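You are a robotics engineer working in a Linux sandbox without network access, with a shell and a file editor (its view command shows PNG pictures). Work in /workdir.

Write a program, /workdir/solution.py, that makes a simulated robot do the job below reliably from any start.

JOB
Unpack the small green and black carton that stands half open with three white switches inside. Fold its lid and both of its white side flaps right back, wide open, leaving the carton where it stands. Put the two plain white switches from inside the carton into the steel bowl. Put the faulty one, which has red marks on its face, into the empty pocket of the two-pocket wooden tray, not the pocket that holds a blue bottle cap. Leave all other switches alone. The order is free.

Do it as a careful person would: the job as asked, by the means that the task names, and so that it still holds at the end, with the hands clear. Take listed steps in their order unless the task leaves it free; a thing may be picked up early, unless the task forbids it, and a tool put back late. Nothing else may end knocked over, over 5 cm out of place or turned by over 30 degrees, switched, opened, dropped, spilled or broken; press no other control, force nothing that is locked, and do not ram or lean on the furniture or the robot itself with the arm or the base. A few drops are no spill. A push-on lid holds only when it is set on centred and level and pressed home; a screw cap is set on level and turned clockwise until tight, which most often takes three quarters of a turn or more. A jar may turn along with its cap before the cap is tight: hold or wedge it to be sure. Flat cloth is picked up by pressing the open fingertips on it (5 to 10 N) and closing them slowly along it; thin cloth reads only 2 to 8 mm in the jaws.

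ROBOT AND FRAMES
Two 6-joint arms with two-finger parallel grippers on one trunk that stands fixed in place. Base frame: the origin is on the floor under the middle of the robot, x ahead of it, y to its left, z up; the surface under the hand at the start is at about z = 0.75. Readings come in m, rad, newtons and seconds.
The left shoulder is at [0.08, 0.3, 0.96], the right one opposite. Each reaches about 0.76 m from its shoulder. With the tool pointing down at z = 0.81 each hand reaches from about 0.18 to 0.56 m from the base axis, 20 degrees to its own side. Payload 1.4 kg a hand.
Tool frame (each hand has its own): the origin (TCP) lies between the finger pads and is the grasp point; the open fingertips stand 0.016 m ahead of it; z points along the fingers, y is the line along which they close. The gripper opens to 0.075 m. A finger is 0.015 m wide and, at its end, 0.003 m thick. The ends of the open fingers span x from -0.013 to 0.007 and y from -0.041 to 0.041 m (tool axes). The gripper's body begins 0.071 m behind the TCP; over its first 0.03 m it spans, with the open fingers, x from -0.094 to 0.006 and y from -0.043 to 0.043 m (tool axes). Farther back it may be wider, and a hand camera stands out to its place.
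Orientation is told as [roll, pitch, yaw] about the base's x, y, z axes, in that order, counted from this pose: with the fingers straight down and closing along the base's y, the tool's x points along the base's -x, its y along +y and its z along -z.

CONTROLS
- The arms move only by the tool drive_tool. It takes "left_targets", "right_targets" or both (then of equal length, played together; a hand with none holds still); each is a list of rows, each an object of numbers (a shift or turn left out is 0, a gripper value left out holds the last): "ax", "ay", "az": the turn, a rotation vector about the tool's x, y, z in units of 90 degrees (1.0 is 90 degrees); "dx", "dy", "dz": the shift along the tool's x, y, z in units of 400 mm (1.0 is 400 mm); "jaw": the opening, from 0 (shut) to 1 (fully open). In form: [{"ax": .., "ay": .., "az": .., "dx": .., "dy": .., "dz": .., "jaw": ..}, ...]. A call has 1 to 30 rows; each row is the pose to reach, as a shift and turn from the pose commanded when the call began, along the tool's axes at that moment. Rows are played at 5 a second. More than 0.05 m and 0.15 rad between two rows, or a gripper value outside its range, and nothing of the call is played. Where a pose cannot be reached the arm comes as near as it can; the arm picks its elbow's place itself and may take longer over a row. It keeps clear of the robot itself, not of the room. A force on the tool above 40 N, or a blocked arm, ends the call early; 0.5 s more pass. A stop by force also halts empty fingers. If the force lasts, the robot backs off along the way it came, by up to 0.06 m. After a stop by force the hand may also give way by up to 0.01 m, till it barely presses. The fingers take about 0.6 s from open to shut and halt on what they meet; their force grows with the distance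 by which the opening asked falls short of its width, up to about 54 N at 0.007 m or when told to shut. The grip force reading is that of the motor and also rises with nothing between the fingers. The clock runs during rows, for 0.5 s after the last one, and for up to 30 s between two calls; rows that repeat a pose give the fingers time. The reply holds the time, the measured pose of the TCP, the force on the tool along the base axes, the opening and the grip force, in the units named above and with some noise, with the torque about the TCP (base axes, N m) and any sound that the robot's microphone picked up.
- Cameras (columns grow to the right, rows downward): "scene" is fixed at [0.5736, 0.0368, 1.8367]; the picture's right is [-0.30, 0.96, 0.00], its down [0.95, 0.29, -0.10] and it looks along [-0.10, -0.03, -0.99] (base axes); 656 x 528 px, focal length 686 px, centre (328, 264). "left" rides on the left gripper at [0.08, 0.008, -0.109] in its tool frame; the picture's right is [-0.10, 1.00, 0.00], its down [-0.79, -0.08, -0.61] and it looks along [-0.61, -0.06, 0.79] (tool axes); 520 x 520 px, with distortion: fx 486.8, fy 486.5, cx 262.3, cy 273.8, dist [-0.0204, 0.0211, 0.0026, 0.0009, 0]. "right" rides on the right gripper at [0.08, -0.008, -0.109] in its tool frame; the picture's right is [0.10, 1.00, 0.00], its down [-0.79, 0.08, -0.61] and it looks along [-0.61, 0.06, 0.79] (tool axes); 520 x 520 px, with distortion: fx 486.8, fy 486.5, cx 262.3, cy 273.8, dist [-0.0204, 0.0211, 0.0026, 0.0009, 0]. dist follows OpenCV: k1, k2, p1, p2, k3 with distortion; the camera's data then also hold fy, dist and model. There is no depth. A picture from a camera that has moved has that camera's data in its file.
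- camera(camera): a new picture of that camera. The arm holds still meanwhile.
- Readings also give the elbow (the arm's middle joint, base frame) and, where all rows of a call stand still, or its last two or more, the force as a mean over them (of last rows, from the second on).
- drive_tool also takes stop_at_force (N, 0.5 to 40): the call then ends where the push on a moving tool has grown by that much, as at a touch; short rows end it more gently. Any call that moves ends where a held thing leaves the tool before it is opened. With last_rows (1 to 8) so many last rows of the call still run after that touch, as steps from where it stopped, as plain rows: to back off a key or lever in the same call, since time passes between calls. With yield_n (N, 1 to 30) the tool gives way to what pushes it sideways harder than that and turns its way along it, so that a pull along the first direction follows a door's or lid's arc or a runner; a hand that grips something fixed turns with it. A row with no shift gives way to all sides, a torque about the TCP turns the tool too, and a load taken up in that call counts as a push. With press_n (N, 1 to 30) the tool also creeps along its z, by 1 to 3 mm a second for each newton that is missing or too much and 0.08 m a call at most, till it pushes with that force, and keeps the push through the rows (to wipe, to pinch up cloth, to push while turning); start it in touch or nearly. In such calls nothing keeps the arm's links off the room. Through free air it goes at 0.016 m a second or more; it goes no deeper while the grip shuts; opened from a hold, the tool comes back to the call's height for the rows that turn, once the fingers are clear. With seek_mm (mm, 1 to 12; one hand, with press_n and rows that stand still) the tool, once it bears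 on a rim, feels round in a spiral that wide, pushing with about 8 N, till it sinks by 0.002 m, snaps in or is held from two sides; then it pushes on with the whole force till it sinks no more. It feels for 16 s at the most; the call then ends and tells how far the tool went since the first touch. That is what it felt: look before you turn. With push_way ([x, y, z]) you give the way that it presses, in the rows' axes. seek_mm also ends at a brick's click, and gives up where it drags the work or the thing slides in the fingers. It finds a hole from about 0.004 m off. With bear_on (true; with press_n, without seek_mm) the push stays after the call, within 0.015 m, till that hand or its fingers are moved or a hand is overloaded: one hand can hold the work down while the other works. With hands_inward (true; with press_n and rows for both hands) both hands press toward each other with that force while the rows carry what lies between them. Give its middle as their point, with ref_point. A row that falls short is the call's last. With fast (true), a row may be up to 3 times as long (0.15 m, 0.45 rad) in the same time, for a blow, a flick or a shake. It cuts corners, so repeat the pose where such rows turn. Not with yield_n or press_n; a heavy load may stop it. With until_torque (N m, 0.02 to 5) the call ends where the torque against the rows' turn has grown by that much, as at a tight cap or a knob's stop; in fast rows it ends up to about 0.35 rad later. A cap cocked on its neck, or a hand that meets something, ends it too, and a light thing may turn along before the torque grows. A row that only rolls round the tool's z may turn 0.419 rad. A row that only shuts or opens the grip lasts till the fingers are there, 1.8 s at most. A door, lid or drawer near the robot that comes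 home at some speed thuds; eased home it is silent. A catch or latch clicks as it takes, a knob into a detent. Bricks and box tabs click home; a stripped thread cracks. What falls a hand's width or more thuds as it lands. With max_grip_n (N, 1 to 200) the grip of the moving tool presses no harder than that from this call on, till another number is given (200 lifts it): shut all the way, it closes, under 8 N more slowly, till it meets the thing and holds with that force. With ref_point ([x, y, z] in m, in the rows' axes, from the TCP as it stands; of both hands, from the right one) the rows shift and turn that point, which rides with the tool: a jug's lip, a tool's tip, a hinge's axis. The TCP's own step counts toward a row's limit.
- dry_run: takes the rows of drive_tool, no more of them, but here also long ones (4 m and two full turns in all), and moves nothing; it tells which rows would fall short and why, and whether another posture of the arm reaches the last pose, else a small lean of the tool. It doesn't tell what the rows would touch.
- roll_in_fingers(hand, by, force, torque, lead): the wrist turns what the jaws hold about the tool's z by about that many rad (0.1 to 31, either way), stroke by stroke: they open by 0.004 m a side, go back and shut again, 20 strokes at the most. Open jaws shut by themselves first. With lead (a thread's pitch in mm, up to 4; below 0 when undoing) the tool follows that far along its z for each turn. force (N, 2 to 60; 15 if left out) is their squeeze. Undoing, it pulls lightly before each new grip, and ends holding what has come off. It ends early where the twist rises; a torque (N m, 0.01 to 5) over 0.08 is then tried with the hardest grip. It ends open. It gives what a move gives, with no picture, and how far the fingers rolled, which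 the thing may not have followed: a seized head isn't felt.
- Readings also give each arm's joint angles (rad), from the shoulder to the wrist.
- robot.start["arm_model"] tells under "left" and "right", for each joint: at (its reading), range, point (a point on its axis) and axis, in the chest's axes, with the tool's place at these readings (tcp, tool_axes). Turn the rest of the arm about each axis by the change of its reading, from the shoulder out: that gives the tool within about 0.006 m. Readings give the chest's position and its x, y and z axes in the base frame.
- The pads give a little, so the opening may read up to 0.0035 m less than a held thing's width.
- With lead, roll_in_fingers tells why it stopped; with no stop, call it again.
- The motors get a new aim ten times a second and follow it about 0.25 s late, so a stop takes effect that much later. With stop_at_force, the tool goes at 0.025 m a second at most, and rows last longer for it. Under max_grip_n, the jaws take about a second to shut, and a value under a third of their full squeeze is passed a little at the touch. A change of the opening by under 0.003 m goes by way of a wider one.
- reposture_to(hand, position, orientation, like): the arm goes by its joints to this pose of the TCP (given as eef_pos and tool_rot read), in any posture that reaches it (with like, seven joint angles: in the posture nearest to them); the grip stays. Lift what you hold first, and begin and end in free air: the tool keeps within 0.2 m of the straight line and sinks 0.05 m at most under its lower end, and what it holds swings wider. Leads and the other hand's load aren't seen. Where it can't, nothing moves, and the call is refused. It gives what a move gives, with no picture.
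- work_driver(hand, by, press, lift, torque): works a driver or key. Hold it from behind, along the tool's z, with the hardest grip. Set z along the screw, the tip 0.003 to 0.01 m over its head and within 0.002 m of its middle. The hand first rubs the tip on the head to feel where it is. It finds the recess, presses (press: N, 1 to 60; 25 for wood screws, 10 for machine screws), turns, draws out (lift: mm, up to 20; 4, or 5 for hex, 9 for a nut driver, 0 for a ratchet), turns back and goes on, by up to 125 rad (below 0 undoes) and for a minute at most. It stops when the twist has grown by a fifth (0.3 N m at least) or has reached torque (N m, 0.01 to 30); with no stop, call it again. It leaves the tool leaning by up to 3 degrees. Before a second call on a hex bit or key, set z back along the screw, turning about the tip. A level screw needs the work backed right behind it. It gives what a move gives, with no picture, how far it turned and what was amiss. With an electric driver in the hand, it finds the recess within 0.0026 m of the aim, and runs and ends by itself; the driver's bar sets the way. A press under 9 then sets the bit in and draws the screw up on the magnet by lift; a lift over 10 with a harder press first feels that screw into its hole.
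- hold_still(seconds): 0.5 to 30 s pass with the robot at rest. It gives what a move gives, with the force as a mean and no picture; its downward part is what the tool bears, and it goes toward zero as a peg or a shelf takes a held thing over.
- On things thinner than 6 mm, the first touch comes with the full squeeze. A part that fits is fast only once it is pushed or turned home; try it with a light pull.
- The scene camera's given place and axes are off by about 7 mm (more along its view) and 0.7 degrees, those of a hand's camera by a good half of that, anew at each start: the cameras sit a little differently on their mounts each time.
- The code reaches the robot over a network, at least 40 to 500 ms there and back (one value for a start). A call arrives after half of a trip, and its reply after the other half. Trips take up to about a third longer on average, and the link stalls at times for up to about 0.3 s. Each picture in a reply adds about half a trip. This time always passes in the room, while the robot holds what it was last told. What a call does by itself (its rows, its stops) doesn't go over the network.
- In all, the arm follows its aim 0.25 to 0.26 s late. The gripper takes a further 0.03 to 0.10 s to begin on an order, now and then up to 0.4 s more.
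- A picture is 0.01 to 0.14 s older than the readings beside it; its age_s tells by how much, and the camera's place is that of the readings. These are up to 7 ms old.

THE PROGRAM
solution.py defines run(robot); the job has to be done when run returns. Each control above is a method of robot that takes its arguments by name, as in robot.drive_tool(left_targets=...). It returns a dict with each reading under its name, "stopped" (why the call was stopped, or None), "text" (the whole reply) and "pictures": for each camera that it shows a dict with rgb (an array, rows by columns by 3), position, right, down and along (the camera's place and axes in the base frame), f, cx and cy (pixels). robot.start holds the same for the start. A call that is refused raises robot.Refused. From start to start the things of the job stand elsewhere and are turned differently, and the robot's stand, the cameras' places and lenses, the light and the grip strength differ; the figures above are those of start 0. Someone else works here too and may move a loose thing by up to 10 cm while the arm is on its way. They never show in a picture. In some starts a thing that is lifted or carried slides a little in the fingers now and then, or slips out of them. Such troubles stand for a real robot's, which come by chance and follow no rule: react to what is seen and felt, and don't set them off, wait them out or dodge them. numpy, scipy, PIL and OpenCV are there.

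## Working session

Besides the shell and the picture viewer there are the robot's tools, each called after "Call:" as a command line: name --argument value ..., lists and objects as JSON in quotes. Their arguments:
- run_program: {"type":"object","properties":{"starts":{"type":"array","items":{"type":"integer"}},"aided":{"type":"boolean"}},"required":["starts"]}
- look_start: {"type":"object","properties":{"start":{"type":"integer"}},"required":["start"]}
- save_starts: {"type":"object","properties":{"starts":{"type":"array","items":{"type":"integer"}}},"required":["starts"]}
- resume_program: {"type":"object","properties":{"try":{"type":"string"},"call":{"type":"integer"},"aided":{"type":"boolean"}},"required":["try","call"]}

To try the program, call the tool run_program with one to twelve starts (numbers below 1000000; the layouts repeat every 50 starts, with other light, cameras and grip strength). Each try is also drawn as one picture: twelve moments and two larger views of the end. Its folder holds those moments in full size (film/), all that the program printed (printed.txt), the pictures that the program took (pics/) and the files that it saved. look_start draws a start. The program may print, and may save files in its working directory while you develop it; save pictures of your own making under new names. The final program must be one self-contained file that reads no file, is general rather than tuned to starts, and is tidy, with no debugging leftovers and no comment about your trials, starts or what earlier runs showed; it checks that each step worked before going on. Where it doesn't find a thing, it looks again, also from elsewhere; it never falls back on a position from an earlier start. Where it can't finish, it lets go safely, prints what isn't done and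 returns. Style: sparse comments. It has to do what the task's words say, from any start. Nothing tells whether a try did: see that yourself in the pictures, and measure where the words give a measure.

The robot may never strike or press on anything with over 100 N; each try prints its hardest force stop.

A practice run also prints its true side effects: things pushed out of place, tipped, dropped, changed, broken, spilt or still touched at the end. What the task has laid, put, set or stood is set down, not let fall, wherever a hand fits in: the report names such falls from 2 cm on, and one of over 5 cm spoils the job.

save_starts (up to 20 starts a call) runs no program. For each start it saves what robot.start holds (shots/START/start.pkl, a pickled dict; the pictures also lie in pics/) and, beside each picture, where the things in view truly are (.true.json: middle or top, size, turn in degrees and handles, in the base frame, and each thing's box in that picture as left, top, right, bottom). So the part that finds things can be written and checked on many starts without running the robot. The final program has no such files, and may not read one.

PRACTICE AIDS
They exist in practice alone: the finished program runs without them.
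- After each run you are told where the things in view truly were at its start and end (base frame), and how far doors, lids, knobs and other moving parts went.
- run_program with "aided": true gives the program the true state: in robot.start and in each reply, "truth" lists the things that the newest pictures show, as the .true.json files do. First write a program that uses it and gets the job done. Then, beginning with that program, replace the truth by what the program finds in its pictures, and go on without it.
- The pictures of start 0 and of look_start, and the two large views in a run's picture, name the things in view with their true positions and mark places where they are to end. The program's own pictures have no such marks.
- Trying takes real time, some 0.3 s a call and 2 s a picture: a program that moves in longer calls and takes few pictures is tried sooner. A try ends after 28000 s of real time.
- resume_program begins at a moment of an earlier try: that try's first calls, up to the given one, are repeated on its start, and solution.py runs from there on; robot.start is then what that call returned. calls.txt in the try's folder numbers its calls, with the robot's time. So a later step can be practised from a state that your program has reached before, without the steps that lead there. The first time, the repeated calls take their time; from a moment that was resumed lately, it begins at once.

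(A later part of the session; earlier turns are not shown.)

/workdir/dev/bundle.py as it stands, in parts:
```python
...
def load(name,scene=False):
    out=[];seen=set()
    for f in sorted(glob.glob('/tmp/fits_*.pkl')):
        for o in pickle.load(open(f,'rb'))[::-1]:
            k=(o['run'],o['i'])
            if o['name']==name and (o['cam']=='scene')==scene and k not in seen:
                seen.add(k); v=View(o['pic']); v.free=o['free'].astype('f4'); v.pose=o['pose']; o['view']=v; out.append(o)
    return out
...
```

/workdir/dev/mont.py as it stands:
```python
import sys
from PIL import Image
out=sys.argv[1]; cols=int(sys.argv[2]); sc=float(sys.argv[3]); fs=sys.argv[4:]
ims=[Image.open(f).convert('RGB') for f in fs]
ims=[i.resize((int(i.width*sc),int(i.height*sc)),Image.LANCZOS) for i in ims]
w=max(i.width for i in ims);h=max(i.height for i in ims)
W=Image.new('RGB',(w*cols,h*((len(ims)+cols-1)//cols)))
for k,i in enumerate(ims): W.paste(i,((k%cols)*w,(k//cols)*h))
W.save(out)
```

```bash
cd /workdir && ls runs/020_start230 runs/020_start230/dbg | head -100; cat runs/020_start230/printed.txt; cut -c1-220 runs/020_start230/notes.txt
```

```text
runs/020_start230:
calls.txt
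dbg
film
film.png
log.pkl
notes.txt
pics
printed.txt
solution.py

runs/020_start230/dbg:
007_carton.jpg
009_carton.jpg
013_carton.jpg
017_carton.jpg
019_carton.jpg
023_carton.jpg
027_carton.jpg
029_carton.jpg
034_carton.jpg
036_sw.jpg
038_carton.jpg
038_close.jpg
040_carton.jpg
040_close.jpg
042_carton.jpg
042_close.jpg
044_carton.jpg
044_close.jpg
049_tray.jpg
051_tray.jpg
053_tray.jpg
055_tray.jpg
059_close.jpg
059_tray.jpg
061_sw.jpg
063_carton.jpg
063_close.jpg
065_carton.jpg
065_close.jpg
067_carton.jpg
067_close.jpg
070_sw.jpg
072_carton.jpg
072_close.jpg
074_carton.jpg
074_close.jpg
076_carton.jpg
076_close.jpg
078_carton.jpg
078_close.jpg
084_sw.jpg
086_carton.jpg
086_close.jpg
088_carton.jpg
088_close.jpg
090_carton.jpg
090_close.jpg
092_carton.jpg
092_close.jpg
098_carton.jpg
100_carton.jpg
102_carton.jpg
106_sw.jpg
108_carton.jpg
108_close.jpg
110_carton.jpg
110_close.jpg
112_carton.jpg
112_close.jpg
114_carton.jpg
114_close.jpg
120_bowl.jpg
122_bowl.jpg
124_bowl.jpg
126_bowl.jpg
130_bowl.jpg
130_close.jpg
132_sw.jpg
134_carton.jpg
134_close.jpg
136_carton.jpg
136_close.jpg
138_carton.jpg
138_close.jpg
140_carton.jpg
140_close.jpg
145_bowl.jpg
147_bowl.jpg
149_bowl.jpg
151_bowl.jpg
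155_bowl.jpg
155_close.jpg
159_carton.jpg
163_carton.jpg
167_carton.jpg
169_carton.jpg
173_carton.jpg
Looking again: the switch has moved
Looking again: the fingers missed the switch
Looking again: the right hand doesn't see the carton where it was
Done.
cpu 74
[5 t10] track carton [(0.6, 0.75, [509.9, -63.7], -0.6)]
[5 t10] track tray [(0.8, 0.82, [467.0, -323.9], -0.2)]
[5 t10] track bowl [(0.83, 1.0, [630.2, 184.2], 0.0)]
[5 t10] cups [[0.387 0.169 0.95 ]]
[7 t18] align left carton sc 0.97 n 462 |z| 2.2 moved [0.2, -0.0] ang [-0.6, 85.9, 64.3, 65.2] true 
[7 t18] align left carton sc 0.97 n 462 |z| 0.4 moved [0.1, -0.0] ang [-0.6, 85.9, 64.2, 65.2] true 
[9 t25] align left carton sc 0.91 n 342 |z| 1.3 moved [0.3, 0.6] ang [-0.6, 85.8, 62.6, 65.7] true 
[10 t32] pushed left 4 tilt 22 elbow 67 miss [0.7, 1.4, -0.7] err [-0.6, -0.3, -0.1, -1.6, 2.0, 2.0] [-17.1, 3.0, -0.7, -2.6, -1.8, -0.0]
[13 t38] align left carton sc 0.96 n 442 |z| 1.4 moved [-0.6, -0.9] ang [-0.6, 86.0, 173.3, 65.0] true 
[13 t38] align left carton sc 0.96 n 441 |z| 0.3 moved [-0.0, -0.1] ang [-0.6, 86.1, 173.2, 65.1] true 
[15 t44] track carton [(0.64, 0.78, [509.6, -63.2], -0.2)]
[15 t44] track tray [(0.81, 0.82, [467.0, -323.9], -0.2)]
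[15 t44] track bowl [(0.81, 1.0, [630.2, 184.1], 0.0)]
[15 t44] cups [[0.387 0.169 0.95 ]]
[17 t49] align right carton sc 0.95 n 442 |z| 2.5 moved [0.2, -0.1] ang [0.1, 85.6, 172.8, 63.7] true 
[17 t49] align right carton sc 0.95 n 442 |z| 0.3 moved [0.0, -0.0] ang [0.1, 85.6, 172.8, 63.7] true 
[19 t55] align right carton sc 0.77 n 294 |z| 2.0 moved [-1.1, 0.5] ang [0.0, 89.1, 172.8, 65.5] true 
[20 t62] pushed right 5 tilt 56 elbow 121 miss [1.1, -0.6, 0.4] err [0.0, -0.5, -1.0, -1.7, -1.9, 2.1] [-18.4, 8.4, -1.4, 3.5, 1.6, 0.1]
[23 t67] align right carton sc 0.99 n 440 |z| 1.4 moved [0.7, -0.3] ang [0.2, 85.9, 172.5, 174.9] true 
[23 t67] align right carton sc 0.99 n 440 |z| 0.3 moved [-0.1, -0.1] ang [0.2, 86.0, 172.5, 174.8] true 
[25 t73] track carton [(0.62, 0.8, [509.5, -63.6], -0.4)]
[25 t73] track tray [(0.81, 0.82, [467.0, -323.8], -0.2)]
[25 t73] track bowl [(0.83, 1.0, [630.2, 184.1], 0.0)]
[25 t73] cups [[0.387 0.169 1.   ]]
[27 t78] align right carton sc 0.99 n 439 |z| 0.7 moved [0.1, -0.2] ang [-0.1, 85.9, 172.7, 174.8] true 
[27 t78] align right carton sc 0.99 n 439 |z| 0.1 moved [-0.0, -0.0] ang [-0.0, 85.9, 172.7, 174.8] true 
[29 t84] align right carton sc 0.97 n 187 |z| 1.0 moved [0.5, -0.1] ang [-0.2, 85.8, 172.4, 174.8] true 
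[31 t92] pushed right 3 tilt 54 elbow 61 miss [-0.0, -0.6, -1.3] err [-0.0, -0.4, -1.0, -1.3, -1.9, 2.0] [-19.5, 9.8, -1.0, 3.3, 1.8, 0.3]
[34 t98] align right carton sc 0.97 n 422 |z| 1.2 moved [-0.8, 0.2] ang [0.1, 168.5, 173.1, 174.8] true 
[34 t98] align right carton sc 0.97 n 422 |z| 0.4 moved [-0.1, -0.0] ang [0.1, 168.5, 173.2, 174.8] true 
[36 t103] track carton [(0.62, 0.78, [507.6, -63.4], -0.2)]
[36 t103] track tray [(0.8, 0.82, [467.0, -323.8], -0.2)]
[36 t103] track bowl [(0.86, 1.0, [630.2, 184.3], 0.0)]
[36 t103] cups [[0.387 0.169 0.9  ]]
[36 t103] switches [(1.0, 1.0, [508.6, -63.4, 760.5], [-0.6, 0.0]), (1.0, 1.0, [508.4, -113.5, 760.5], [-0.3, 0.0]), (0.97, 1.0, [508.6, -13.2, 760.5], [-0.1, 0.0])] []
[36 t103] red [ 0.106 -0.004 -0.003]
[38 t111] align right carton sc 0.97 n 298 |z| 1.2 moved [1.1, -0.1] ang [-0.1, 168.0, 173.1, 174.7] true 
[38 t111] close 0.89 1.0 moved [-1.0, -0.1, 0.0] 0.6 [0.0, 0.0] red 0.23
[40 t115] align right carton sc 0.85 n 160 |z| 0.7 moved [0.3, 0.6] ang [-0.0, 169.2, 172.4, 174.2] true 
[40 t115] close 0.79 0.78 moved [0.3, 0.4, 0.0] -0.4 [0.0, 0.0] red 0
[42 t118] align right carton sc 0.93 n 150 |z| 0.8 moved [0.1, 0.4] ang [-0.2, 169.2, 171.4, 174.2] true 
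[42 t118] close 0.82 0.71 moved [0.5, -0.0, 0.0] -0.0 [0.0, 0.0] red 0
[44 t120] align right carton sc 0.87 n 111 |z| 0.4 moved [-0.2, -0.1] ang [-0.1, 169.3, 170.3, 174.2] true 
[44 t120] close 0.7 0.42 moved [0.0, -0.1, 0.0] -0.1 [0.0, 0.0] red 0
[45 t123] at switch right cost 0.0 gap 8.5 tilt 27 elbow 65 miss [-0.2, 0.6, -1.6] F [-4.0, -2.6, 1.5] w 0.044 
[49 t132] align right tray sc 0.91 n 253 |z| 1.2 moved [0.4, -1.2] ang [-0.3] true 
[51 t136] align right tray sc 0.72 n 225 |z| 1.1 moved [0.8, -0.5] ang [0.0] true 
[53 t138] align right tray sc 0.62 n 304 |z| 0.6 moved [0.5, 0.2] ang [0.0] true 
[55 t141] align right tray sc 0.66 n 229 |z| 1.0 moved [0.4, 0.7] ang [0.3] true 
[55 t141] at place right cost 0.0 gap 9.6 tilt 28 elbow 84 miss [-0.7, 0.9, -1.2] F [-3.8, -0.1, 0.9] w 0.0255 ([0.2, 0.0, 0.1], [0.0, 0.0], 'fall', 0.0)
[59 t149] align right tray sc 0.87 n 434 |z| 1.3 moved [-0.8, 0.8] ang [-0.1] true 
[59 t149] close 0.9 1.0 moved [2.2, -1.7, 2.1] 0.7 [1.1, -0.1] red 0.283
[61 t154] track carton [(0.66, 0.78, [507.8, -63.3], -0.3)]
[61 t154] track tray [(0.82, 0.82, [467.1, -323.9], -0.2)]
[61 t154] track bowl [(0.81, 1.0, [630.1, 184.3], 0.0)]
[61 t154] cups [[0.387 0.169 0.9  ]]
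[61 t154] switches [(1.0, 1.0, [508.8, -13.2, 760.5], [179.0, 0.0]), (1.0, 1.0, [508.5, -113.6, 760.5], [-0.2, 0.0]), (0.41, 1.0, [512.9, -145.6, 760.5], [0.0, 0.0])] []
[61 t154] red [-0.001 -0.002]
[63 t163] align left carton sc 0.95 n 280 |z| 1.2 moved [0.7, -0.6] ang [-0.4, 169.4, 173.4, 174.2] true 
[63 t163] close 0.83 1.0 moved [-0.4, 0.4, 0.0] 0.7 [0.0, 0.0] red 0.002
[65 t168] align left carton sc 0.95 n 165 |z| 0.9 moved [-0.6, -0.2] ang [-0.2, 169.5, 173.1, 174.2] true 
[65 t168] close 0.61 0.7 moved [0.0, -0.6, 0.0] -0.0 [0.0, 0.0] red 0
[67 t171] align left carton sc 0.85 n 151 |z| 0.7 moved [0.4, -0.3] ang [-0.2, 169.5, 172.9, 174.2] true 
[67 t171] close 0.19 0.71 moved [-4.9, -12.9, 0.0] 0.5 [0.0, 0.0] red 0
[67 t171] >>> Looking again: the switch has moved
[70 t180] track carton [(0.59, 0.78, [507.7, -63.3], -0.2)]
[70 t180] track tray [(0.82, 0.82, [467.1, -323.8], -0.2)]
[70 t180] track bowl [(0.8, 1.0, [630.0, 184.3], 0.0)]
[70 t180] cups [[0.387 0.169 0.9  ]]
[70 t180] switches [(1.0, 1.0, [508.4, -113.3, 760.5], [-0.1, 0.0]), (0.99, 1.0, [511.7, -78.1, 760.5], [3.7, 0.0]), (0.26, 1.0, [524.9, -98.2, 760.5], [86.9, 0.0])] []
[70 t180] red [-0.004 -0.001]
[72 t191] align right carton sc 0.98 n 261 |z| 1.3 moved [0.5, 0.1] ang [-0.2, 169.6, 173.0, 174.0] true 
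[72 t191] close 0.89 1.0 moved [-1.0, 0.4, 0.0] 0.6 [0.0, 0.0] red 0.0
[74 t198] align right carton sc 0.76 n 196 |z| 1.2 moved [0.6, -0.8] ang [-0.1, 170.0, 172.8, 174.0] true 
[74 t198] close 0.56 1.0 moved [-0.0, -0.8, 0.0] -0.6 [0.0, 0.0] red 0
[76 t201] align right carton sc 0.64 n 178 |z| 0.7 moved [0.1, -0.2] ang [0.0, 170.0, 173.2, 174.0] true 
[76 t201] close 0.51 1.0 moved [0.1, -0.6, 0.0] -0.7 [0.0, 0.0] red 0
[78 t204] align right carton sc 0.69 n 151 |z| 0.3 moved [0.1, -0.0] ang [0.1, 170.0, 173.1, 174.0] true 
[78 t204] close 0.51 1.0 moved [0.3, -0.4, 0.0] -0.7 [0.0, 0.0] red 0
[79 t206] at switch right cost 17.8 gap 3.3 tilt 23 elbow 51 miss [-2.7, -2.3, -6.2] F [-1.6, 0.2, 1.7] w 0.0749 
[81 t210] >>> Looking again: the fingers missed the switch
[84 t219] track carton [(0.62, 0.78, [507.8, -63.3], -0.2)]
[84 t219] track tray [(0.83, 0.82, [467.1, -323.9], -0.2)]
[84 t219] track bowl [(0.81, 1.0, [630.1, 184.2], 0.0)]
[84 t219] cups [[0.387 0.169 0.85 ]]
[84 t219] switches [(1.0, 1.0, [508.5, -113.5, 760.5], [-0.0, 0.0]), (0.92, 1.0, [506.9, -71.8, 760.5], [11.4, 0.0]), (0.39, 1.0, [513.3, -145.8, 760.5], [-0.3, 0.0])] []
[84 t219] red [-0.005 -0.   ]
[86 t227] align right carton sc 0.96 n 232 |z| 0.7 moved [-0.2, 0.1] ang [-0.1, 170.2, 173.1, 174.1] true 
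[86 t227] close 0.92 1.0 moved [-0.9, 0.5, 0.0] 0.0 [0.0, 0.0] red -0.001
[88 t232] align right carton sc 0.97 n 175 |z| 0.9 moved [-0.2, 0.5] ang [-0.3, 169.6, 173.1, 173.9] true 
[88 t232] close 0.79 0.56 moved [0.4, -0.6, 0.0] 0.2 [0.0, 0.0] red 0
[90 t235] align right carton sc 0.90 n 155 |z| 1.4 moved [0.5, -0.1] ang [-0.1, 169.5, 173.1, 173.7] true 
[90 t235] close 0.79 0.79 moved [0.1, -0.1, 0.0] 0.0 [0.0, 0.0] red 0
[92 t237] align right carton sc 0.93 n 104 |z| 0.5 moved [0.1, -0.3] ang [-0.2, 169.5, 173.1, 173.8] true 
[92 t237] close 0.72 0.57 moved [-0.6, -0.0, 0.0] 0.1 [0.0, 0.0] red 0
[94 t241] at switch right cost 14.5 gap 2.7 tilt 27 elbow 69 miss [-0.5, 0.8, 1.2] F [-4.6, -1.4, 0.8] w 0.0439 
[98 t250] align right carton sc 0.97 n 124 |z| 1.8 moved [-0.3, 0.9] ang [0.0, 169.8, 173.0, 173.8] true 
[100 t253] align right carton sc 0.88 n 105 |z| 0.7 moved [-0.0, -0.2] ang [0.0, 169.5, 173.1, 173.8] true 
[102 t256] align right carton sc 0.95 n 42 |z| 0.4 moved [0.0, -0.1] ang [-0.1, 169.5, 173.1, 173.8] true 
[102 t256] at place right cost 0.0 gap 11.6 tilt 28 elbow 88 miss [-0.8, -0.5, -1.2] F [-2.4, -0.9, 0.8] w 0.026 ([-0.1, -0.1, -0.2], [-0.0, -0.0], 'fall', 0.1)
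[106 t266] track carton [(0.58, 0.78, [507.8, -63.3], -0.2)]
[106 t266] track tray [(0.82, 0.82, [467.1, -323.8], -0.2)]
[106 t266] track bowl [(0.8, 1.0, [630.1, 184.3], 0.0)]
[106 t266] cups [[0.387 0.169 0.9  ]]
[106 t266] switches [(0.92, 1.0, [507.1, -71.6, 760.5], [11.2, 0.0]), (0.91, 1.0, [391.2, -13.5, 758.5], [40.7, 0.0])] []
[106 t266] red [0.    0.001]
[108 t274] align left carton sc 0.96 n 138 |z| 1.2 moved [-0.2, 0.1] ang [-0.3, 169.5, 173.1, 173.8] true 
[108 t274] close 0.79 1.0 moved [-0.0, -0.5, 0.0] 0.2 [0.0, 0.0] red -0.002
[110 t279] align left carton sc 0.94 n 202 |z| 1.0 moved [-0.2, -0.6] ang [-0.3, 169.7, 173.4, 173.8] true 
[110 t279] close 0.69 0.59 moved [-1.0, -0.9, 0.0] 0.2 [0.0, 0.0] red 0
[112 t282] align left carton sc 0.85 n 176 |z| 0.4 moved [-0.1, -0.1] ang [-0.4, 169.7, 173.3, 173.8] true 
[112 t282] close 0.46 1.0 moved [-0.2, -0.7, 0.0] 1.0 [0.0, 0.0] red 0
[114 t285] align left carton sc 0.89 n 156 |z| 0.5 moved [-0.2, 0.1] ang [-0.6, 169.7, 173.3, 173.8] true 
[114 t285] close 0.47 1.0 moved [-0.4, -1.1, 0.0] 1.1 [0.0, 0.0] red 0
[116 t288] at switch left cost 0.0 gap 8.5 tilt 32 elbow 58 miss [-0.5, 1.0, -0.2] F [2.7, -3.2, 0.7] w 0.0439 
[120 t298] align left bowl sc 0.95 n 63 |z| 2.2 moved [0.4, 1.2] ang [0.0] true 
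[122 t302] align left bowl sc 0.97 n 59 |z| 1.4 moved [1.2, -0.3] ang [0.0] true 
[124 t305] align left bowl sc 0.83 n 112 |z| 1.6 moved [-0.4, -1.7] ang [0.0] true 
[126 t308] align left bowl sc 0.85 n 80 |z| 1.8 moved [-2.1, 0.3] ang [0.0] true 
[126 t308] at place left cost 1.3 gap 7.3 tilt 33 elbow 37 miss [0.3, -0.8, -3.4] F [-7.3, 2.1, 1.2] w 0.0256 ([-2.3, -0.3, -7.3], [-0.2, -18.1], 'fall', 5.9)
[130 t316] align left bowl sc 1.00 n 85 |z| 0.7 moved [-0.4, 0.6] ang [0.0] true 
[130 t316] close 0.81 1.0 moved [-0.2, -0.5, -0.9] 2.9 [-0.1, 0.7] red -0.004
[132 t322] track carton [(0.58, 0.78, [507.8, -63.3], -0.2)]
[132 t322] track tray [(0.82, 0.82, [467.1, -323.8], -0.2)]
[132 t322] track bowl [(0.81, 1.0, [630.2, 184.1], 0.0)]
[132 t322] cups [[0.387 0.169 0.9  ]]
[132 t322] switches [(0.92, 1.0, [507.1, -71.7, 760.5], [11.2, 0.0]), (0.29, 1.0, [528.4, -115.6, 760.5], [89.9, 0.0]), (0.26, 1.0, [504.1, -105.8, 760.5], [1.0, 0.0])] []
[132 t322] red [-0.001]
[134 t330] align left carton sc 0.95 n 328 |z| 2.4 moved [0.8, 0.6] ang [0.1, 170.0, 173.3, 173.9] true 
[134 t330] close 0.66 0.84 moved [-1.8, 0.7, 0.0] -0.1 [0.0, 0.0] red 0.005
[136 t334] align left carton sc 0.94 n 159 |z| 1.3 moved [-0.9, -0.5] ang [0.1, 169.7, 173.2, 173.1] true 
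[136 t334] close 0.72 0.44 moved [0.4, -0.9, 0.0] 0.3 [0.0, 0.0] red 0
[138 t337] align left carton sc 0.90 n 187 |z| 0.8 moved [0.2, -0.4] ang [0.2, 169.4, 172.8, 172.9] true 
[138 t337] close 0.55 0.32 moved [-0.2, -0.4, 0.0] -0.8 [0.0, 0.0] red 0
[140 t339] align left carton sc 0.89 n 136 |z| 0.3 moved [-0.3, -0.0] ang [0.1, 169.5, 172.8, 172.4] true 
[140 t339] close 0.0 0.0 moved [-22.8, -14.9, 0.0] 0.0 [0.0, 0.0] red 0
[141 t342] at switch left cost 1.4 gap 7.9 tilt 37 elbow 33 miss [-0.4, 0.3, -1.1] F [-0.8, 0.6, 0.9] w 0.0439 
[145 t351] align left bowl sc 0.98 n 67 |z| 1.8 moved [0.3, 1.9] ang [0.0] true 
[147 t355] align left bowl sc 1.00 n 63 |z| 1.6 moved [1.2, -0.6] ang [0.0] true 
[149 t358] align left bowl sc 0.93 n 81 |z| 1.4 moved [-1.5, -0.2] ang [0.0] true 
[151 t362] align left bowl sc 0.94 n 87 |z| 1.4 moved [-0.5, 0.1] ang [0.0] true 
[151 t362] at place left cost 2.3 gap 7.0 tilt 35 elbow 37 miss [0.9, 1.0, -0.3] F [-5.6, 0.1, 0.0] w 0.0258 ([27.5, 1.0, 1.5], [10.2, 18.3], 'fall', 7.4)
[155 t371] align left bowl sc 0.99 n 86 |z| 0.6 moved [-0.1, 0.7] ang [0.0] true 
[155 t371] close 0.85 1.0 moved [-5.1, -3.2, -0.6] -7.7 [0.1, 0.5] red -0.001
[157 t377] track carton [(0.59, 0.78, [507.9, -63.4], -0.1)]
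[157 t377] track tray [(0.82, 0.82, [467.1, -323.8], -0.2)]
[157 t377] track bowl [(0.92, 1.0, [630.1, 184.0], 0.0)]
[157 t377] cups [[0.387 0.169 0.9  ]]
[159 t382] align left carton sc 0.98 n 393 |z| 1.7 moved [0.4, 0.2] ang [-0.2, 168.9, 173.6, 174.7] true 
[159 t382] align left carton sc 0.98 n 393 |z| 0.8 moved [0.2, -0.1] ang [-0.2, 168.8, 173.6, 174.7] true 
[161 t389] track carton [(0.61, 0.78, [507.7, -63.5], -0.1)]
[161 t389] track tray [(0.82, 0.82, [467.1, -323.8], -0.2)]
[161 t389] track bowl [(0.91, 1.0, [630.1, 184.1], 0.0)]
[161 t389] cups [[0.387 0.169 0.85 ]]
[163 t394] align right carton sc 0.96 n 400 |z| 0.7 moved [-0.1, -0.3] ang [0.1, 168.7, 173.0, 174.8] true 
[163 t394] align right carton sc 0.82 n 440 |z| 0.6 moved [-0.3, 0.1] ang [0.1, 124.8, 173.1, 175.4] true 
[165 t400] track carton [(0.47, 0.77, [507.8, -63.4], -0.1)]
[165 t400] track tray [(0.82, 0.82, [467.0, -323.8], -0.2)]
[165 t400] track bowl [(0.91, 1.0, [630.1, 184.0], 0.0)]
[165 t400] cups [[0.387 0.169 0.85 ]]
[167 t406] align right carton sc 0.84 n 451 |z| 0.7 moved [-0.0, -0.2] ang [-0.0, 122.3, 172.9, 175.2] true 
[167 t406] align right carton sc 0.84 n 451 |z| 0.8 moved [-0.0, -0.0] ang [-0.0, 122.4, 173.0, 175.2] true 
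[169 t412] align right carton sc 0.20 n 141 |z| 1.4 moved [-0.3, -0.1] ang [-0.0, 123.7, 173.0, 175.2] true 
[169 t412] >>> Looking again: the right hand doesn't see the carton where it was
[171 t418] track carton [(0.43, 0.77, [507.8, -63.4], -0.1)]
[171 t418] track tray [(0.82, 0.82, [467.0, -323.8], -0.2)]
[171 t418] track bowl [(0.91, 1.0, [630.1, 184.1], 0.0)]
[171 t418] cups [[0.387 0.169 0.85 ]]
[173 t423] align right carton sc 0.73 n 464 |z| 2.3 moved [0.2, -0.1] ang [0.1, 123.0, 173.0, 175.0] true 
[173 t423] align right carton sc 0.95 n 437 |z| 0.6 moved [0.2, -0.0] ang [0.1, 168.8, 172.8, 174.7] true 
[174 t429] >>> Done.
[174 t429] >>> cpu 74
```

```bash
cd /workdir && python3 dev/mont.py /tmp/m.png 3 1.0 runs/020_start230/dbg/{163_carton,167_carton,173_carton,074_close,076_close,078_close}.jpg && sed -n 76,84p runs/020_start230/calls.txt | cut -c1-300; cat dev/tail.py | head -120
```

```text
76 201.1 s camera
77 203.7 s drive_tool
78 203.8 s camera
79 206.4 s drive_tool
80 208.5 s drive_tool
81 210.2 s drive_tool
82 213.1 s drive_tool
83 218.8 s drive_tool
84 219.0 s camera


# ======== development hooks
import sys, pickle, time, traceback
sys.path.insert(0, '/workdir/dev')
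import dbg
_run = run
class Spy:
    def __init__(s, r): s.r = r; s.start = r.start; s.log = [('start', {}, r.start)]; s.truth = r.start.get('truth'); s.Refused = r.Refused; s.t = 0; s.last = r.start
    def __getattr__(s, n):
        def f(**k):
            r = getattr(s.r, n)(**k); s.log.append((n, k, r))
            if r.get('truth'): s.truth = r['truth']
            if n != 'camera': s.last = r
            return r
        return f
def run(robot):
    spy = Spy(robot); t0 = time.process_time(); out = open('notes.txt', 'w'); dbg.install(globals(), spy, out)
    try: _run(spy)
    finally:
        pickle.dump(spy.log, open('log.pkl', 'wb')); print('cpu', round(time.process_time() - t0))
```

View /tmp/m.png

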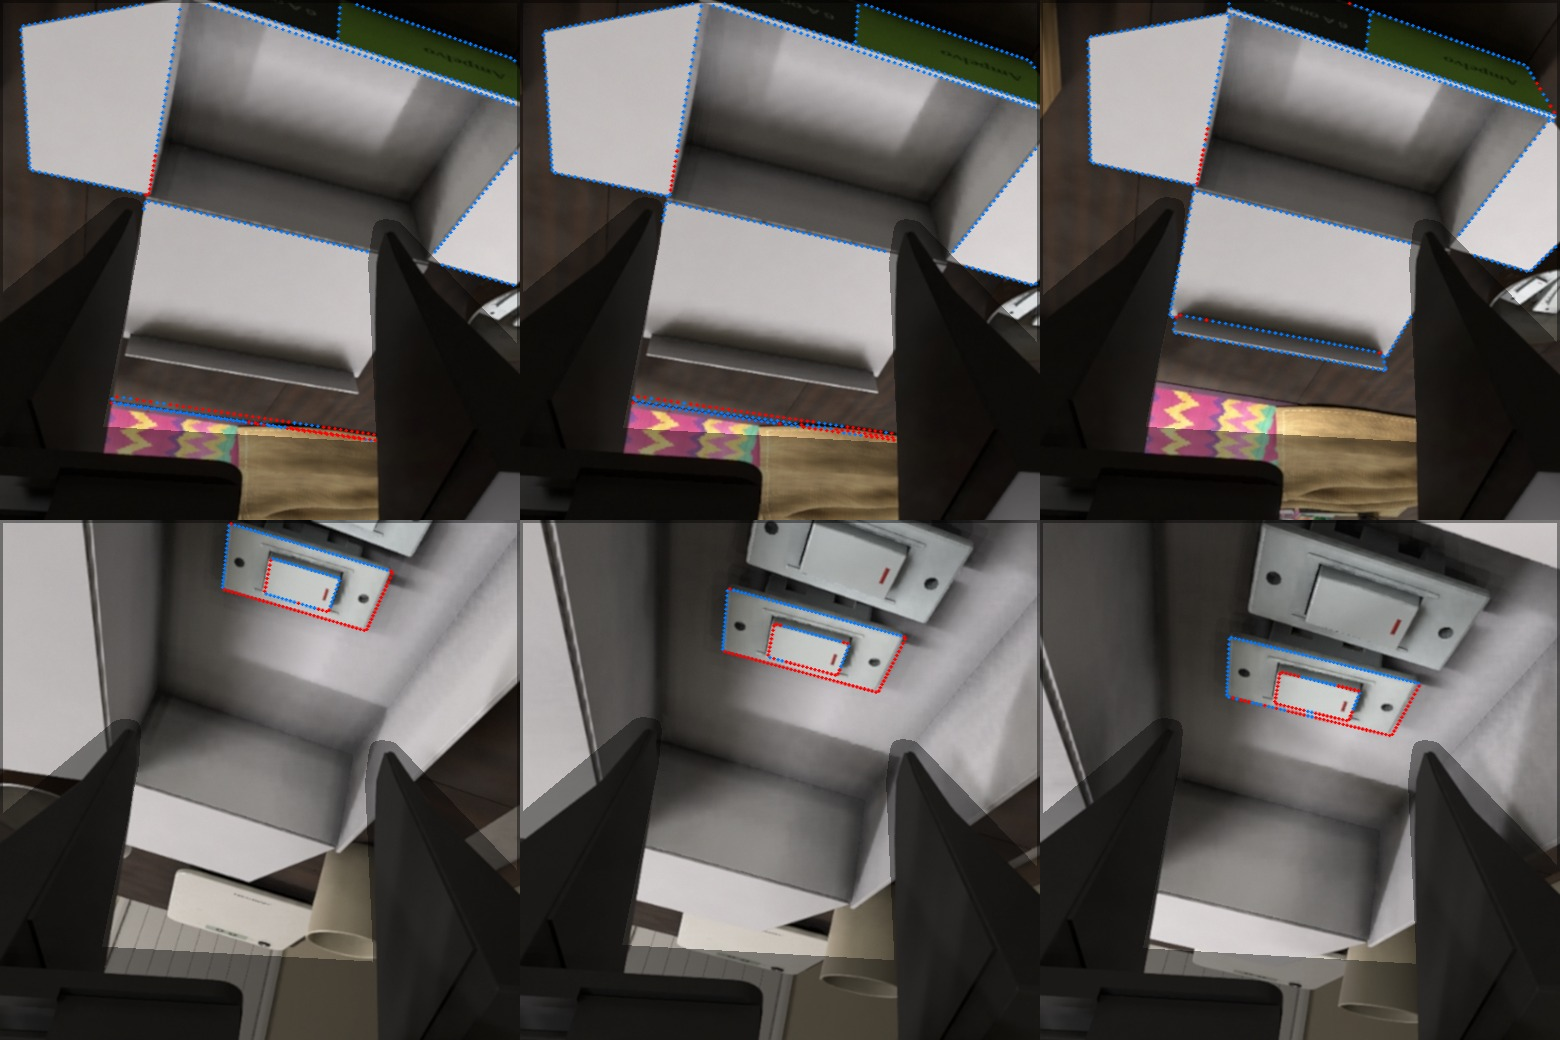

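```bash
cd /workdir && cat dev/dbg.py | head -120; cat dev/replay.py | head -80; cat dev/t9.py
```

```text
import numpy as np, cv2, pickle, json
def draw(view, marks, scale=1, box=None):
    im = cv2.resize((view.rgb * (0.6 + 0.4 * view.free[..., None])).astype('u1'), None, fx=scale, fy=scale, interpolation=cv2.INTER_CUBIC)
    for m in marks:
        for uv, h in zip(m.uv, m.hit):
            cv2.circle(im, tuple(np.round(((uv + .5) * scale - .5) * 8).astype(int)), 9, (0, 120, 255) if h > 0.5 else (255, 0, 0), -1, cv2.LINE_AA, 3)
    return im
def sheet(ims, cols, name):
    h = max(i.shape[0] for i in ims); w = max(i.shape[1] for i in ims)
    W = np.zeros((h * ((len(ims) + cols - 1) // cols), w * cols, 3), 'u1')
    for k, i in enumerate(ims): W[k // cols * h:k // cols * h + i.shape[0], k % cols * w:k % cols * w + i.shape[1]] = i
    cv2.imwrite(name, W[:, :, ::-1])
def things(T):
    g=lambda n:[t for t in T if t['name']==n]; o={}
    try:
        lid=g('small pale green carton lid')[0]; fl=g('small pale green carton left flap')[0]; fr=g('small pale green carton right flap')[0]
        a,b=np.array(fl['pivot']),np.array(fr['pivot']); yaw=np.arctan2(-(a-b)[0],(a-b)[1]); c=(a+b)/2
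        o['carton']=np.array([c[0],c[1],yaw,*np.radians([lid['now'],fl['now'],fr['now']])])
    except IndexError: pass
    for k,n in (('bowl','steel bowl'),('cup','plastic cup')):
        if g(n): o[k]=np.array([*g(n)[0]['centre'][:2],0])
    if g('divided wooden tray'): t=g('divided wooden tray')[0]; o['tray']=np.array([*t['centre'][:2],np.radians((t['yaw']+360)%360-180)])
    o['sw']=[t for t in T if t['name'] in('piano switch','red-crossed returned switch')]
    return o
def shot(s):
    return pickle.load(open(f'/workdir/shots/{s}/start.pkl','rb')),things(json.load(open(f'/workdir/shots/{s}/pics/000_scene.true.json'))['things'])
def install(G, spy, out, images='dbg'):
    import os; os.makedirs(images, exist_ok=True)
    def P(*a): print(f"[{len(spy.log)-1} t{spy.last['t']:.0f}]", *a, file=out, flush=True)
    def mm(x): return (np.array(x) * 1e3).round(1).tolist()
    def dg(x): return np.degrees(x).round(1).tolist()
    def T(): return things(spy.truth or [])
    def sws(): return [(t['name'][:3], t['centre'], t.get('yaw'), t.get('tilt')) for t in T()['sw']]
    def save(view, marks, tag): cv2.imwrite(f'{images}/{len(spy.log)-1:03}_{tag}.jpg', draw(view, marks)[:, :, ::-1], [1, 92])
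    def note(job, kind, *a):
        if kind == 'align':
            arm, view, name, fit, s = a; t = T().get(name)
            P('align', arm.name, name, f'sc {fit.score:.2f} n {len(fit.marks.uv)} |z| {np.linalg.norm(fit.x):.1f} moved', mm((s - job.things[name])[:2]), 'ang', dg(s[2:]), 'true', dg(t[2:]) if t is not None else '')
            save(view, [fit.marks], name)
        elif kind == 'track':
            view, name, fits = a; t = T().get(name)
            P('track', name, [(round(float(f.score), 2), round(float(f.marks.share), 2), mm(f.x[:2] - t[:2]) if t is not None else mm(f.x[:2]), dg(f.x[2])) for f in fits])
        elif kind == 'switches':
            view, fits = a
            P('switches', [(round(float(f.score), 2), round(float(f.marks.share), 2), mm(f.x[[0, 1, 3]]), dg(f.x[[2, 5]])) for f in fits[:5]], sws()); save(view, [f.marks for f in fits[:5]], 'sw')
        elif kind == 'close':
            view, fits, s, red = a
            for fit in fits[:1]: P('close', round(fit.score, 2), round(fit.marks.share, 2), 'moved', mm((fit.x - s)[[0, 1, 3]]), dg((fit.x - s)[2]), dg(fit.x[4:]), 'red', red and round(red, 3))
            if not fits: P('close NONE')
            save(view, [f.marks for f in fits[:1]], 'close')
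        elif kind in ('at switch', 'at place'):
            arm, plan = a; R = arm.pose()[1]
            P(kind, arm.name, f'cost {plan.cost:.1f} gap {plan.gap*1e3:.1f} tilt {np.degrees(np.arccos(-R[2,2])):.0f} elbow {np.degrees(arm.q[2]):.0f} miss', mm(arm.miss()), 'F', spy.last[arm.name + '_contact_force'], 'w', arm.width, (dg(plan.x[[0, 3, 4]]), mm(plan.x[1:3]), 'fall', mm(plan.fall)) if hasattr(plan, 'lie') else '')
        elif kind == 'pushed':
            arm, leaf = a; R = arm.pose()[1]
            P('pushed', arm.name, leaf, f'tilt {np.degrees(np.arccos(-R[2,2])):.0f} elbow {np.degrees(arm.q[2]):.0f} miss', mm(arm.miss()), 'err', dg(arm.error[:6]), mm(arm.error[6:]))
        else: P(kind, *[np.round(x, 3) if isinstance(x, (list, np.ndarray, float)) else x for x in a])
    G['Job'].note = note
    def pr(*a, **k):
        if out is not __import__('sys').stdout: print(*a, **k)
        P('>>>', *a)
    G['print'] = pr
"""Replays a logged run through the current source (same calls assumed) or just iterates its pictures."""
import sys,glob,pickle,time; sys.path.insert(0,'/workdir/dev')
from dbg import *
SRC=''.join(open(f).read() for f in sorted(glob.glob('/workdir/src/[a-z]_*.py')))
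def pics(run):
    log=pickle.load(open(f'/workdir/runs/{run}/log.pkl','rb')); last=log[0][2]; truth={}
    for i,(n,k,r) in enumerate(log):
        if n!='camera': last=r
        if r.get('truth'): truth=dict(truth,**things(r['truth']))
        for cam,p in (r.get('pictures') or {}).items(): yield i,cam,p,last,dict(truth),log[0][2]
class Tape:
    class Refused(Exception): pass
    def __init__(s,run): s.log=pickle.load(open(f'/workdir/runs/{run}/log.pkl','rb')); s.i=0; s.start=s.log[0][2]; s.truth=things(s.start.get('truth') or [])
    def __getattr__(s,n):
        def f(**k):
            s.i+=1
            if s.i>=len(s.log) or s.log[s.i][0]!=n: raise StopIteration(f'{s.i} {n}')
            r=s.log[s.i][2]
            if r.get('truth'): s.truth=dict(s.truth,**things(r['truth']))
            if r.get('pictures'): s.pic=list(r['pictures'].values())[0]
            return r
        return f
import sys,io; sys.path.insert(0,'dev')
from replay import *
rn=sys.argv[1]; calls=list(map(int,sys.argv[2:]))
src=open(f'runs/{rn}/solution.py').read().split('# ======== dev')[0]; exec(src)
m=open('src/b_models.py').read(); exec(m[m.index('def finger_section'):m.index('def body_balls')])
tape=Tape(rn); job=Job(tape); np.set_printoptions(suppress=True,linewidth=200)
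old=Job.align
def read(job,arm,*a):
    old(job,arm,*a)
    if tape.i in calls:
        p,R=arm.pose(); T=tape.truth; print('call',tape.i,'tilt',np.degrees(np.arccos(-R[2,2])).round(),'miss',(arm.miss()*1e3).round(1))
        for n in ('carton','bowl'): print(' ',n,((job.things[n]-T[n])[:2]*1e3).round(1),np.degrees(job.things[n]-T[n])[2:].round(1))
        if arm in job.holds:
            c=p+R@job.holds[arm].p; t=min(T['sw'],key=lambda t:np.linalg.norm(t['centre']-c)); print('  held',((c-t['centre'])*1e3).round(1))
        for s in job.done["bowl"]: t=min(T['sw'],key=lambda t:np.linalg.norm(t['centre']-switch_frame(s)[0])); print('  in bowl',((switch_frame(s)[0]-t['centre'])*1e3).round(1),np.degrees(s[2]).round(),t['yaw'])
        B=np.r_[finger_balls(arm.width),body_balls(arm.width)]; P=p+B[:,:3]@R.T; room=job.room()
        for k,pl in enumerate(room.plates):
            d=Room([pl]).distance(P,.06)-B[:,3]
            if d.min()<.012: print('   plate',k,(pl[0].mean(0)*1e3).round(),'gap',(d.min()*1e3).round(1),'ball',(B[d.argmin()]*1e3).round())
        C=np.concatenate([q for q,h in room.plates]); d=finger_distance((C-p)@R,arm.width); print('   corners',[(k//4,(d[k]*1e3).round(1),((C[k]-p)@R*1e3).round()) for k in np.argsort(d)[:3]])
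        if arm in job.holds: print('   held-plates',Room(room.plates).clearance(p,R,job.holds[arm].balls))
        if arm in job.holds: hb=p+job.holds[arm].balls[:,:3]@R.T; d=Room([],room.rounds).distance(hb,.06); print('   held-rounds',(d.min()*1e3).round(1),((hb[d.argmin()]-world(job.things['bowl'],[0,0,0]))*1e3).round(1)); d=Room([],room.rounds).distance(P,.06)-B[:,3]; print('   hand-rounds',(d.min()*1e3).round(1),(B[d.argmin()]*1e3).round())
        if tape.i==calls[-1]: sys.exit()
Job.align=read
job.run()
```

```bash
cd /workdir && python3 - <<'E'
import pickle
L=pickle.load(open('runs/020_start230/log.pkl','rb'))
for i in range(73,84):
    n,k,r=L[i]
    print(i,n,len(k.get('right_targets',[])),r['right_eef_pos'],r['right_tool_rot'],r['right_contact_force'],r['right_grip_width'],r['right_grasp_force'],r['stopped'], [l for l in r['text'].splitlines() if 'hear' in l])
E
```

```text
73 drive_tool 20 [0.52, -0.0844, 0.8555] [-0.178, -0.417, 1.822] [5.4, 2.4, -0.2] 0.0749 0.1 None []Traceback (most recent call last):
  File "<stdin>", line 5, in <module>
KeyError: 'right_eef_pos'
```

```bash
cd /workdir && python3 - <<'E'
import pickle
L=pickle.load(open('runs/020_start230/log.pkl','rb'))
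for i in range(73,84):
    n,k,r=L[i]
    if n=='camera': continue
    print(i,n,len(k.get('right_targets',[])),r['right_eef_pos'],r['right_tool_rot'],r['right_contact_force'],r['right_ft_torque'],r['right_grip_width'],r['right_grasp_force'],r['stopped'], r['right_joint angles'])
E
python3 dev/mont.py /tmp/m.png 2 1.0 runs/020_start230/pics/*_scene.png 2>/dev/null | tail -1; ls runs/020_start230/pics | head -80; ls runs/020_start230/film
```

```text
73 drive_tool 20 [0.52, -0.0844, 0.8555] [-0.178, -0.417, 1.822] [5.4, 2.4, -0.2] [-0.07, 0.04, -0.05] 0.0749 0.1 None [0.396, 0.798, 0.0, 1.211, 0.88, 1.192, -1.34]
75 drive_tool 7 [0.5236, -0.0861, 0.8248] [-0.14, -0.414, 1.812] [-5.1, -1.3, 0.9] [-0.03, 0.01, -0.04] 0.0749 0.1 None [0.389, 0.88, 0.0, 1.182, 0.867, 1.189, -1.353]
77 drive_tool 5 [0.5243, -0.0874, 0.8054] [-0.11, -0.414, 1.798] [-2.7, -1.4, 0.5] [-0.06, 0.01, -0.06] 0.0749 0.1 None [0.384, 0.932, 0.0, 1.161, 0.862, 1.183, -1.354]
79 drive_tool 6 [0.5258, -0.0866, 0.7832] [-0.088, -0.41, 1.789] [-1.6, 0.2, 1.7] [0.0, 0.05, 0.0] 0.0749 0.0 None [0.384, 0.995, 0.0, 1.131, 0.852, 1.183, -1.354]
80 drive_tool 3 [0.5278, -0.0862, 0.7863] [-0.091, -0.414, 1.791] [-2.2, 0.0, 2.8] [-0.08, 0.05, -0.1] 0.0247 57.2 None [0.382, 0.997, 0.0, 1.117, 0.862, 1.18, -1.356]
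81 drive_tool 3 [0.5263, -0.0865, 0.7828] [-0.08, -0.412, 1.787] [-0.8, 0.9, 2.0] [-0.02, 0.02, 0.01] 0.0751 0.0 None [0.384, 1.004, 0.0, 1.114, 0.867, 1.18, -1.356]
82 drive_tool 11 [0.5198, -0.0897, 0.8499] [-0.156, -0.422, 1.817] [1.4, 0.8, -1.4] [0.01, -0.02, -0.02] 0.0751 0.0 None [0.382, 0.815, 0.0, 1.199, 0.901, 1.18, -1.356]
83 drive_tool 25 [0.2693, -0.3996, 1.0002] [0.002, -0.26, -0.345] [3.5, -0.6, 1.6] [0.01, -0.03, 0.02] 0.0751 0.1 None [-0.445, -0.222, 0.0, 1.929, 1.176, 1.543, -0.096]
000_left.json
000_left.png
000_right.json
000_right.png
000_scene.json
000_scene.png
006_scene.json
006_scene.png
009_left.json
009_left.png
012_left.json
012_left.png
018_left.json
018_left.png
021_scene.json
021_scene.png
023_right.json
023_right.png
026_right.json
026_right.png
032_right.json
032_right.png
035_scene.json
035_scene.png
038_right.json
038_right.png
041_right.json
041_right.png
048_right.json
048_right.png
051_scene.json
051_scene.png
054_right.json
054_right.png
056_right.json
056_right.png
059_right.json
059_right.png
061_right.json
061_right.png
068_right.json
068_right.png
070_right.json
070_right.png
072_right.json
072_right.png
075_right.json
075_right.png
080_right.json
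080_right.png
082_scene.json
082_scene.png
085_left.json
085_left.png
087_left.json
087_left.png
089_left.json
089_left.png
093_scene.json
093_scene.png
096_right.json
096_right.png
098_right.json
098_right.png
100_right.json
100_right.png
103_right.json
103_right.png
110_scene.json
110_scene.png
112_right.json
112_right.png
115_right.json
115_right.png
117_right.json
117_right.png
119_right.json
119_right.png
126_right.json
126_right.png
00_0s.png
01_25s.png
02_44s.png
03_78s.png
04_103s.png
05_125s.png
06_154s.png
07_191s.png
08_232s.png
09_316s.png
10_377s.png
11_429s.png
```

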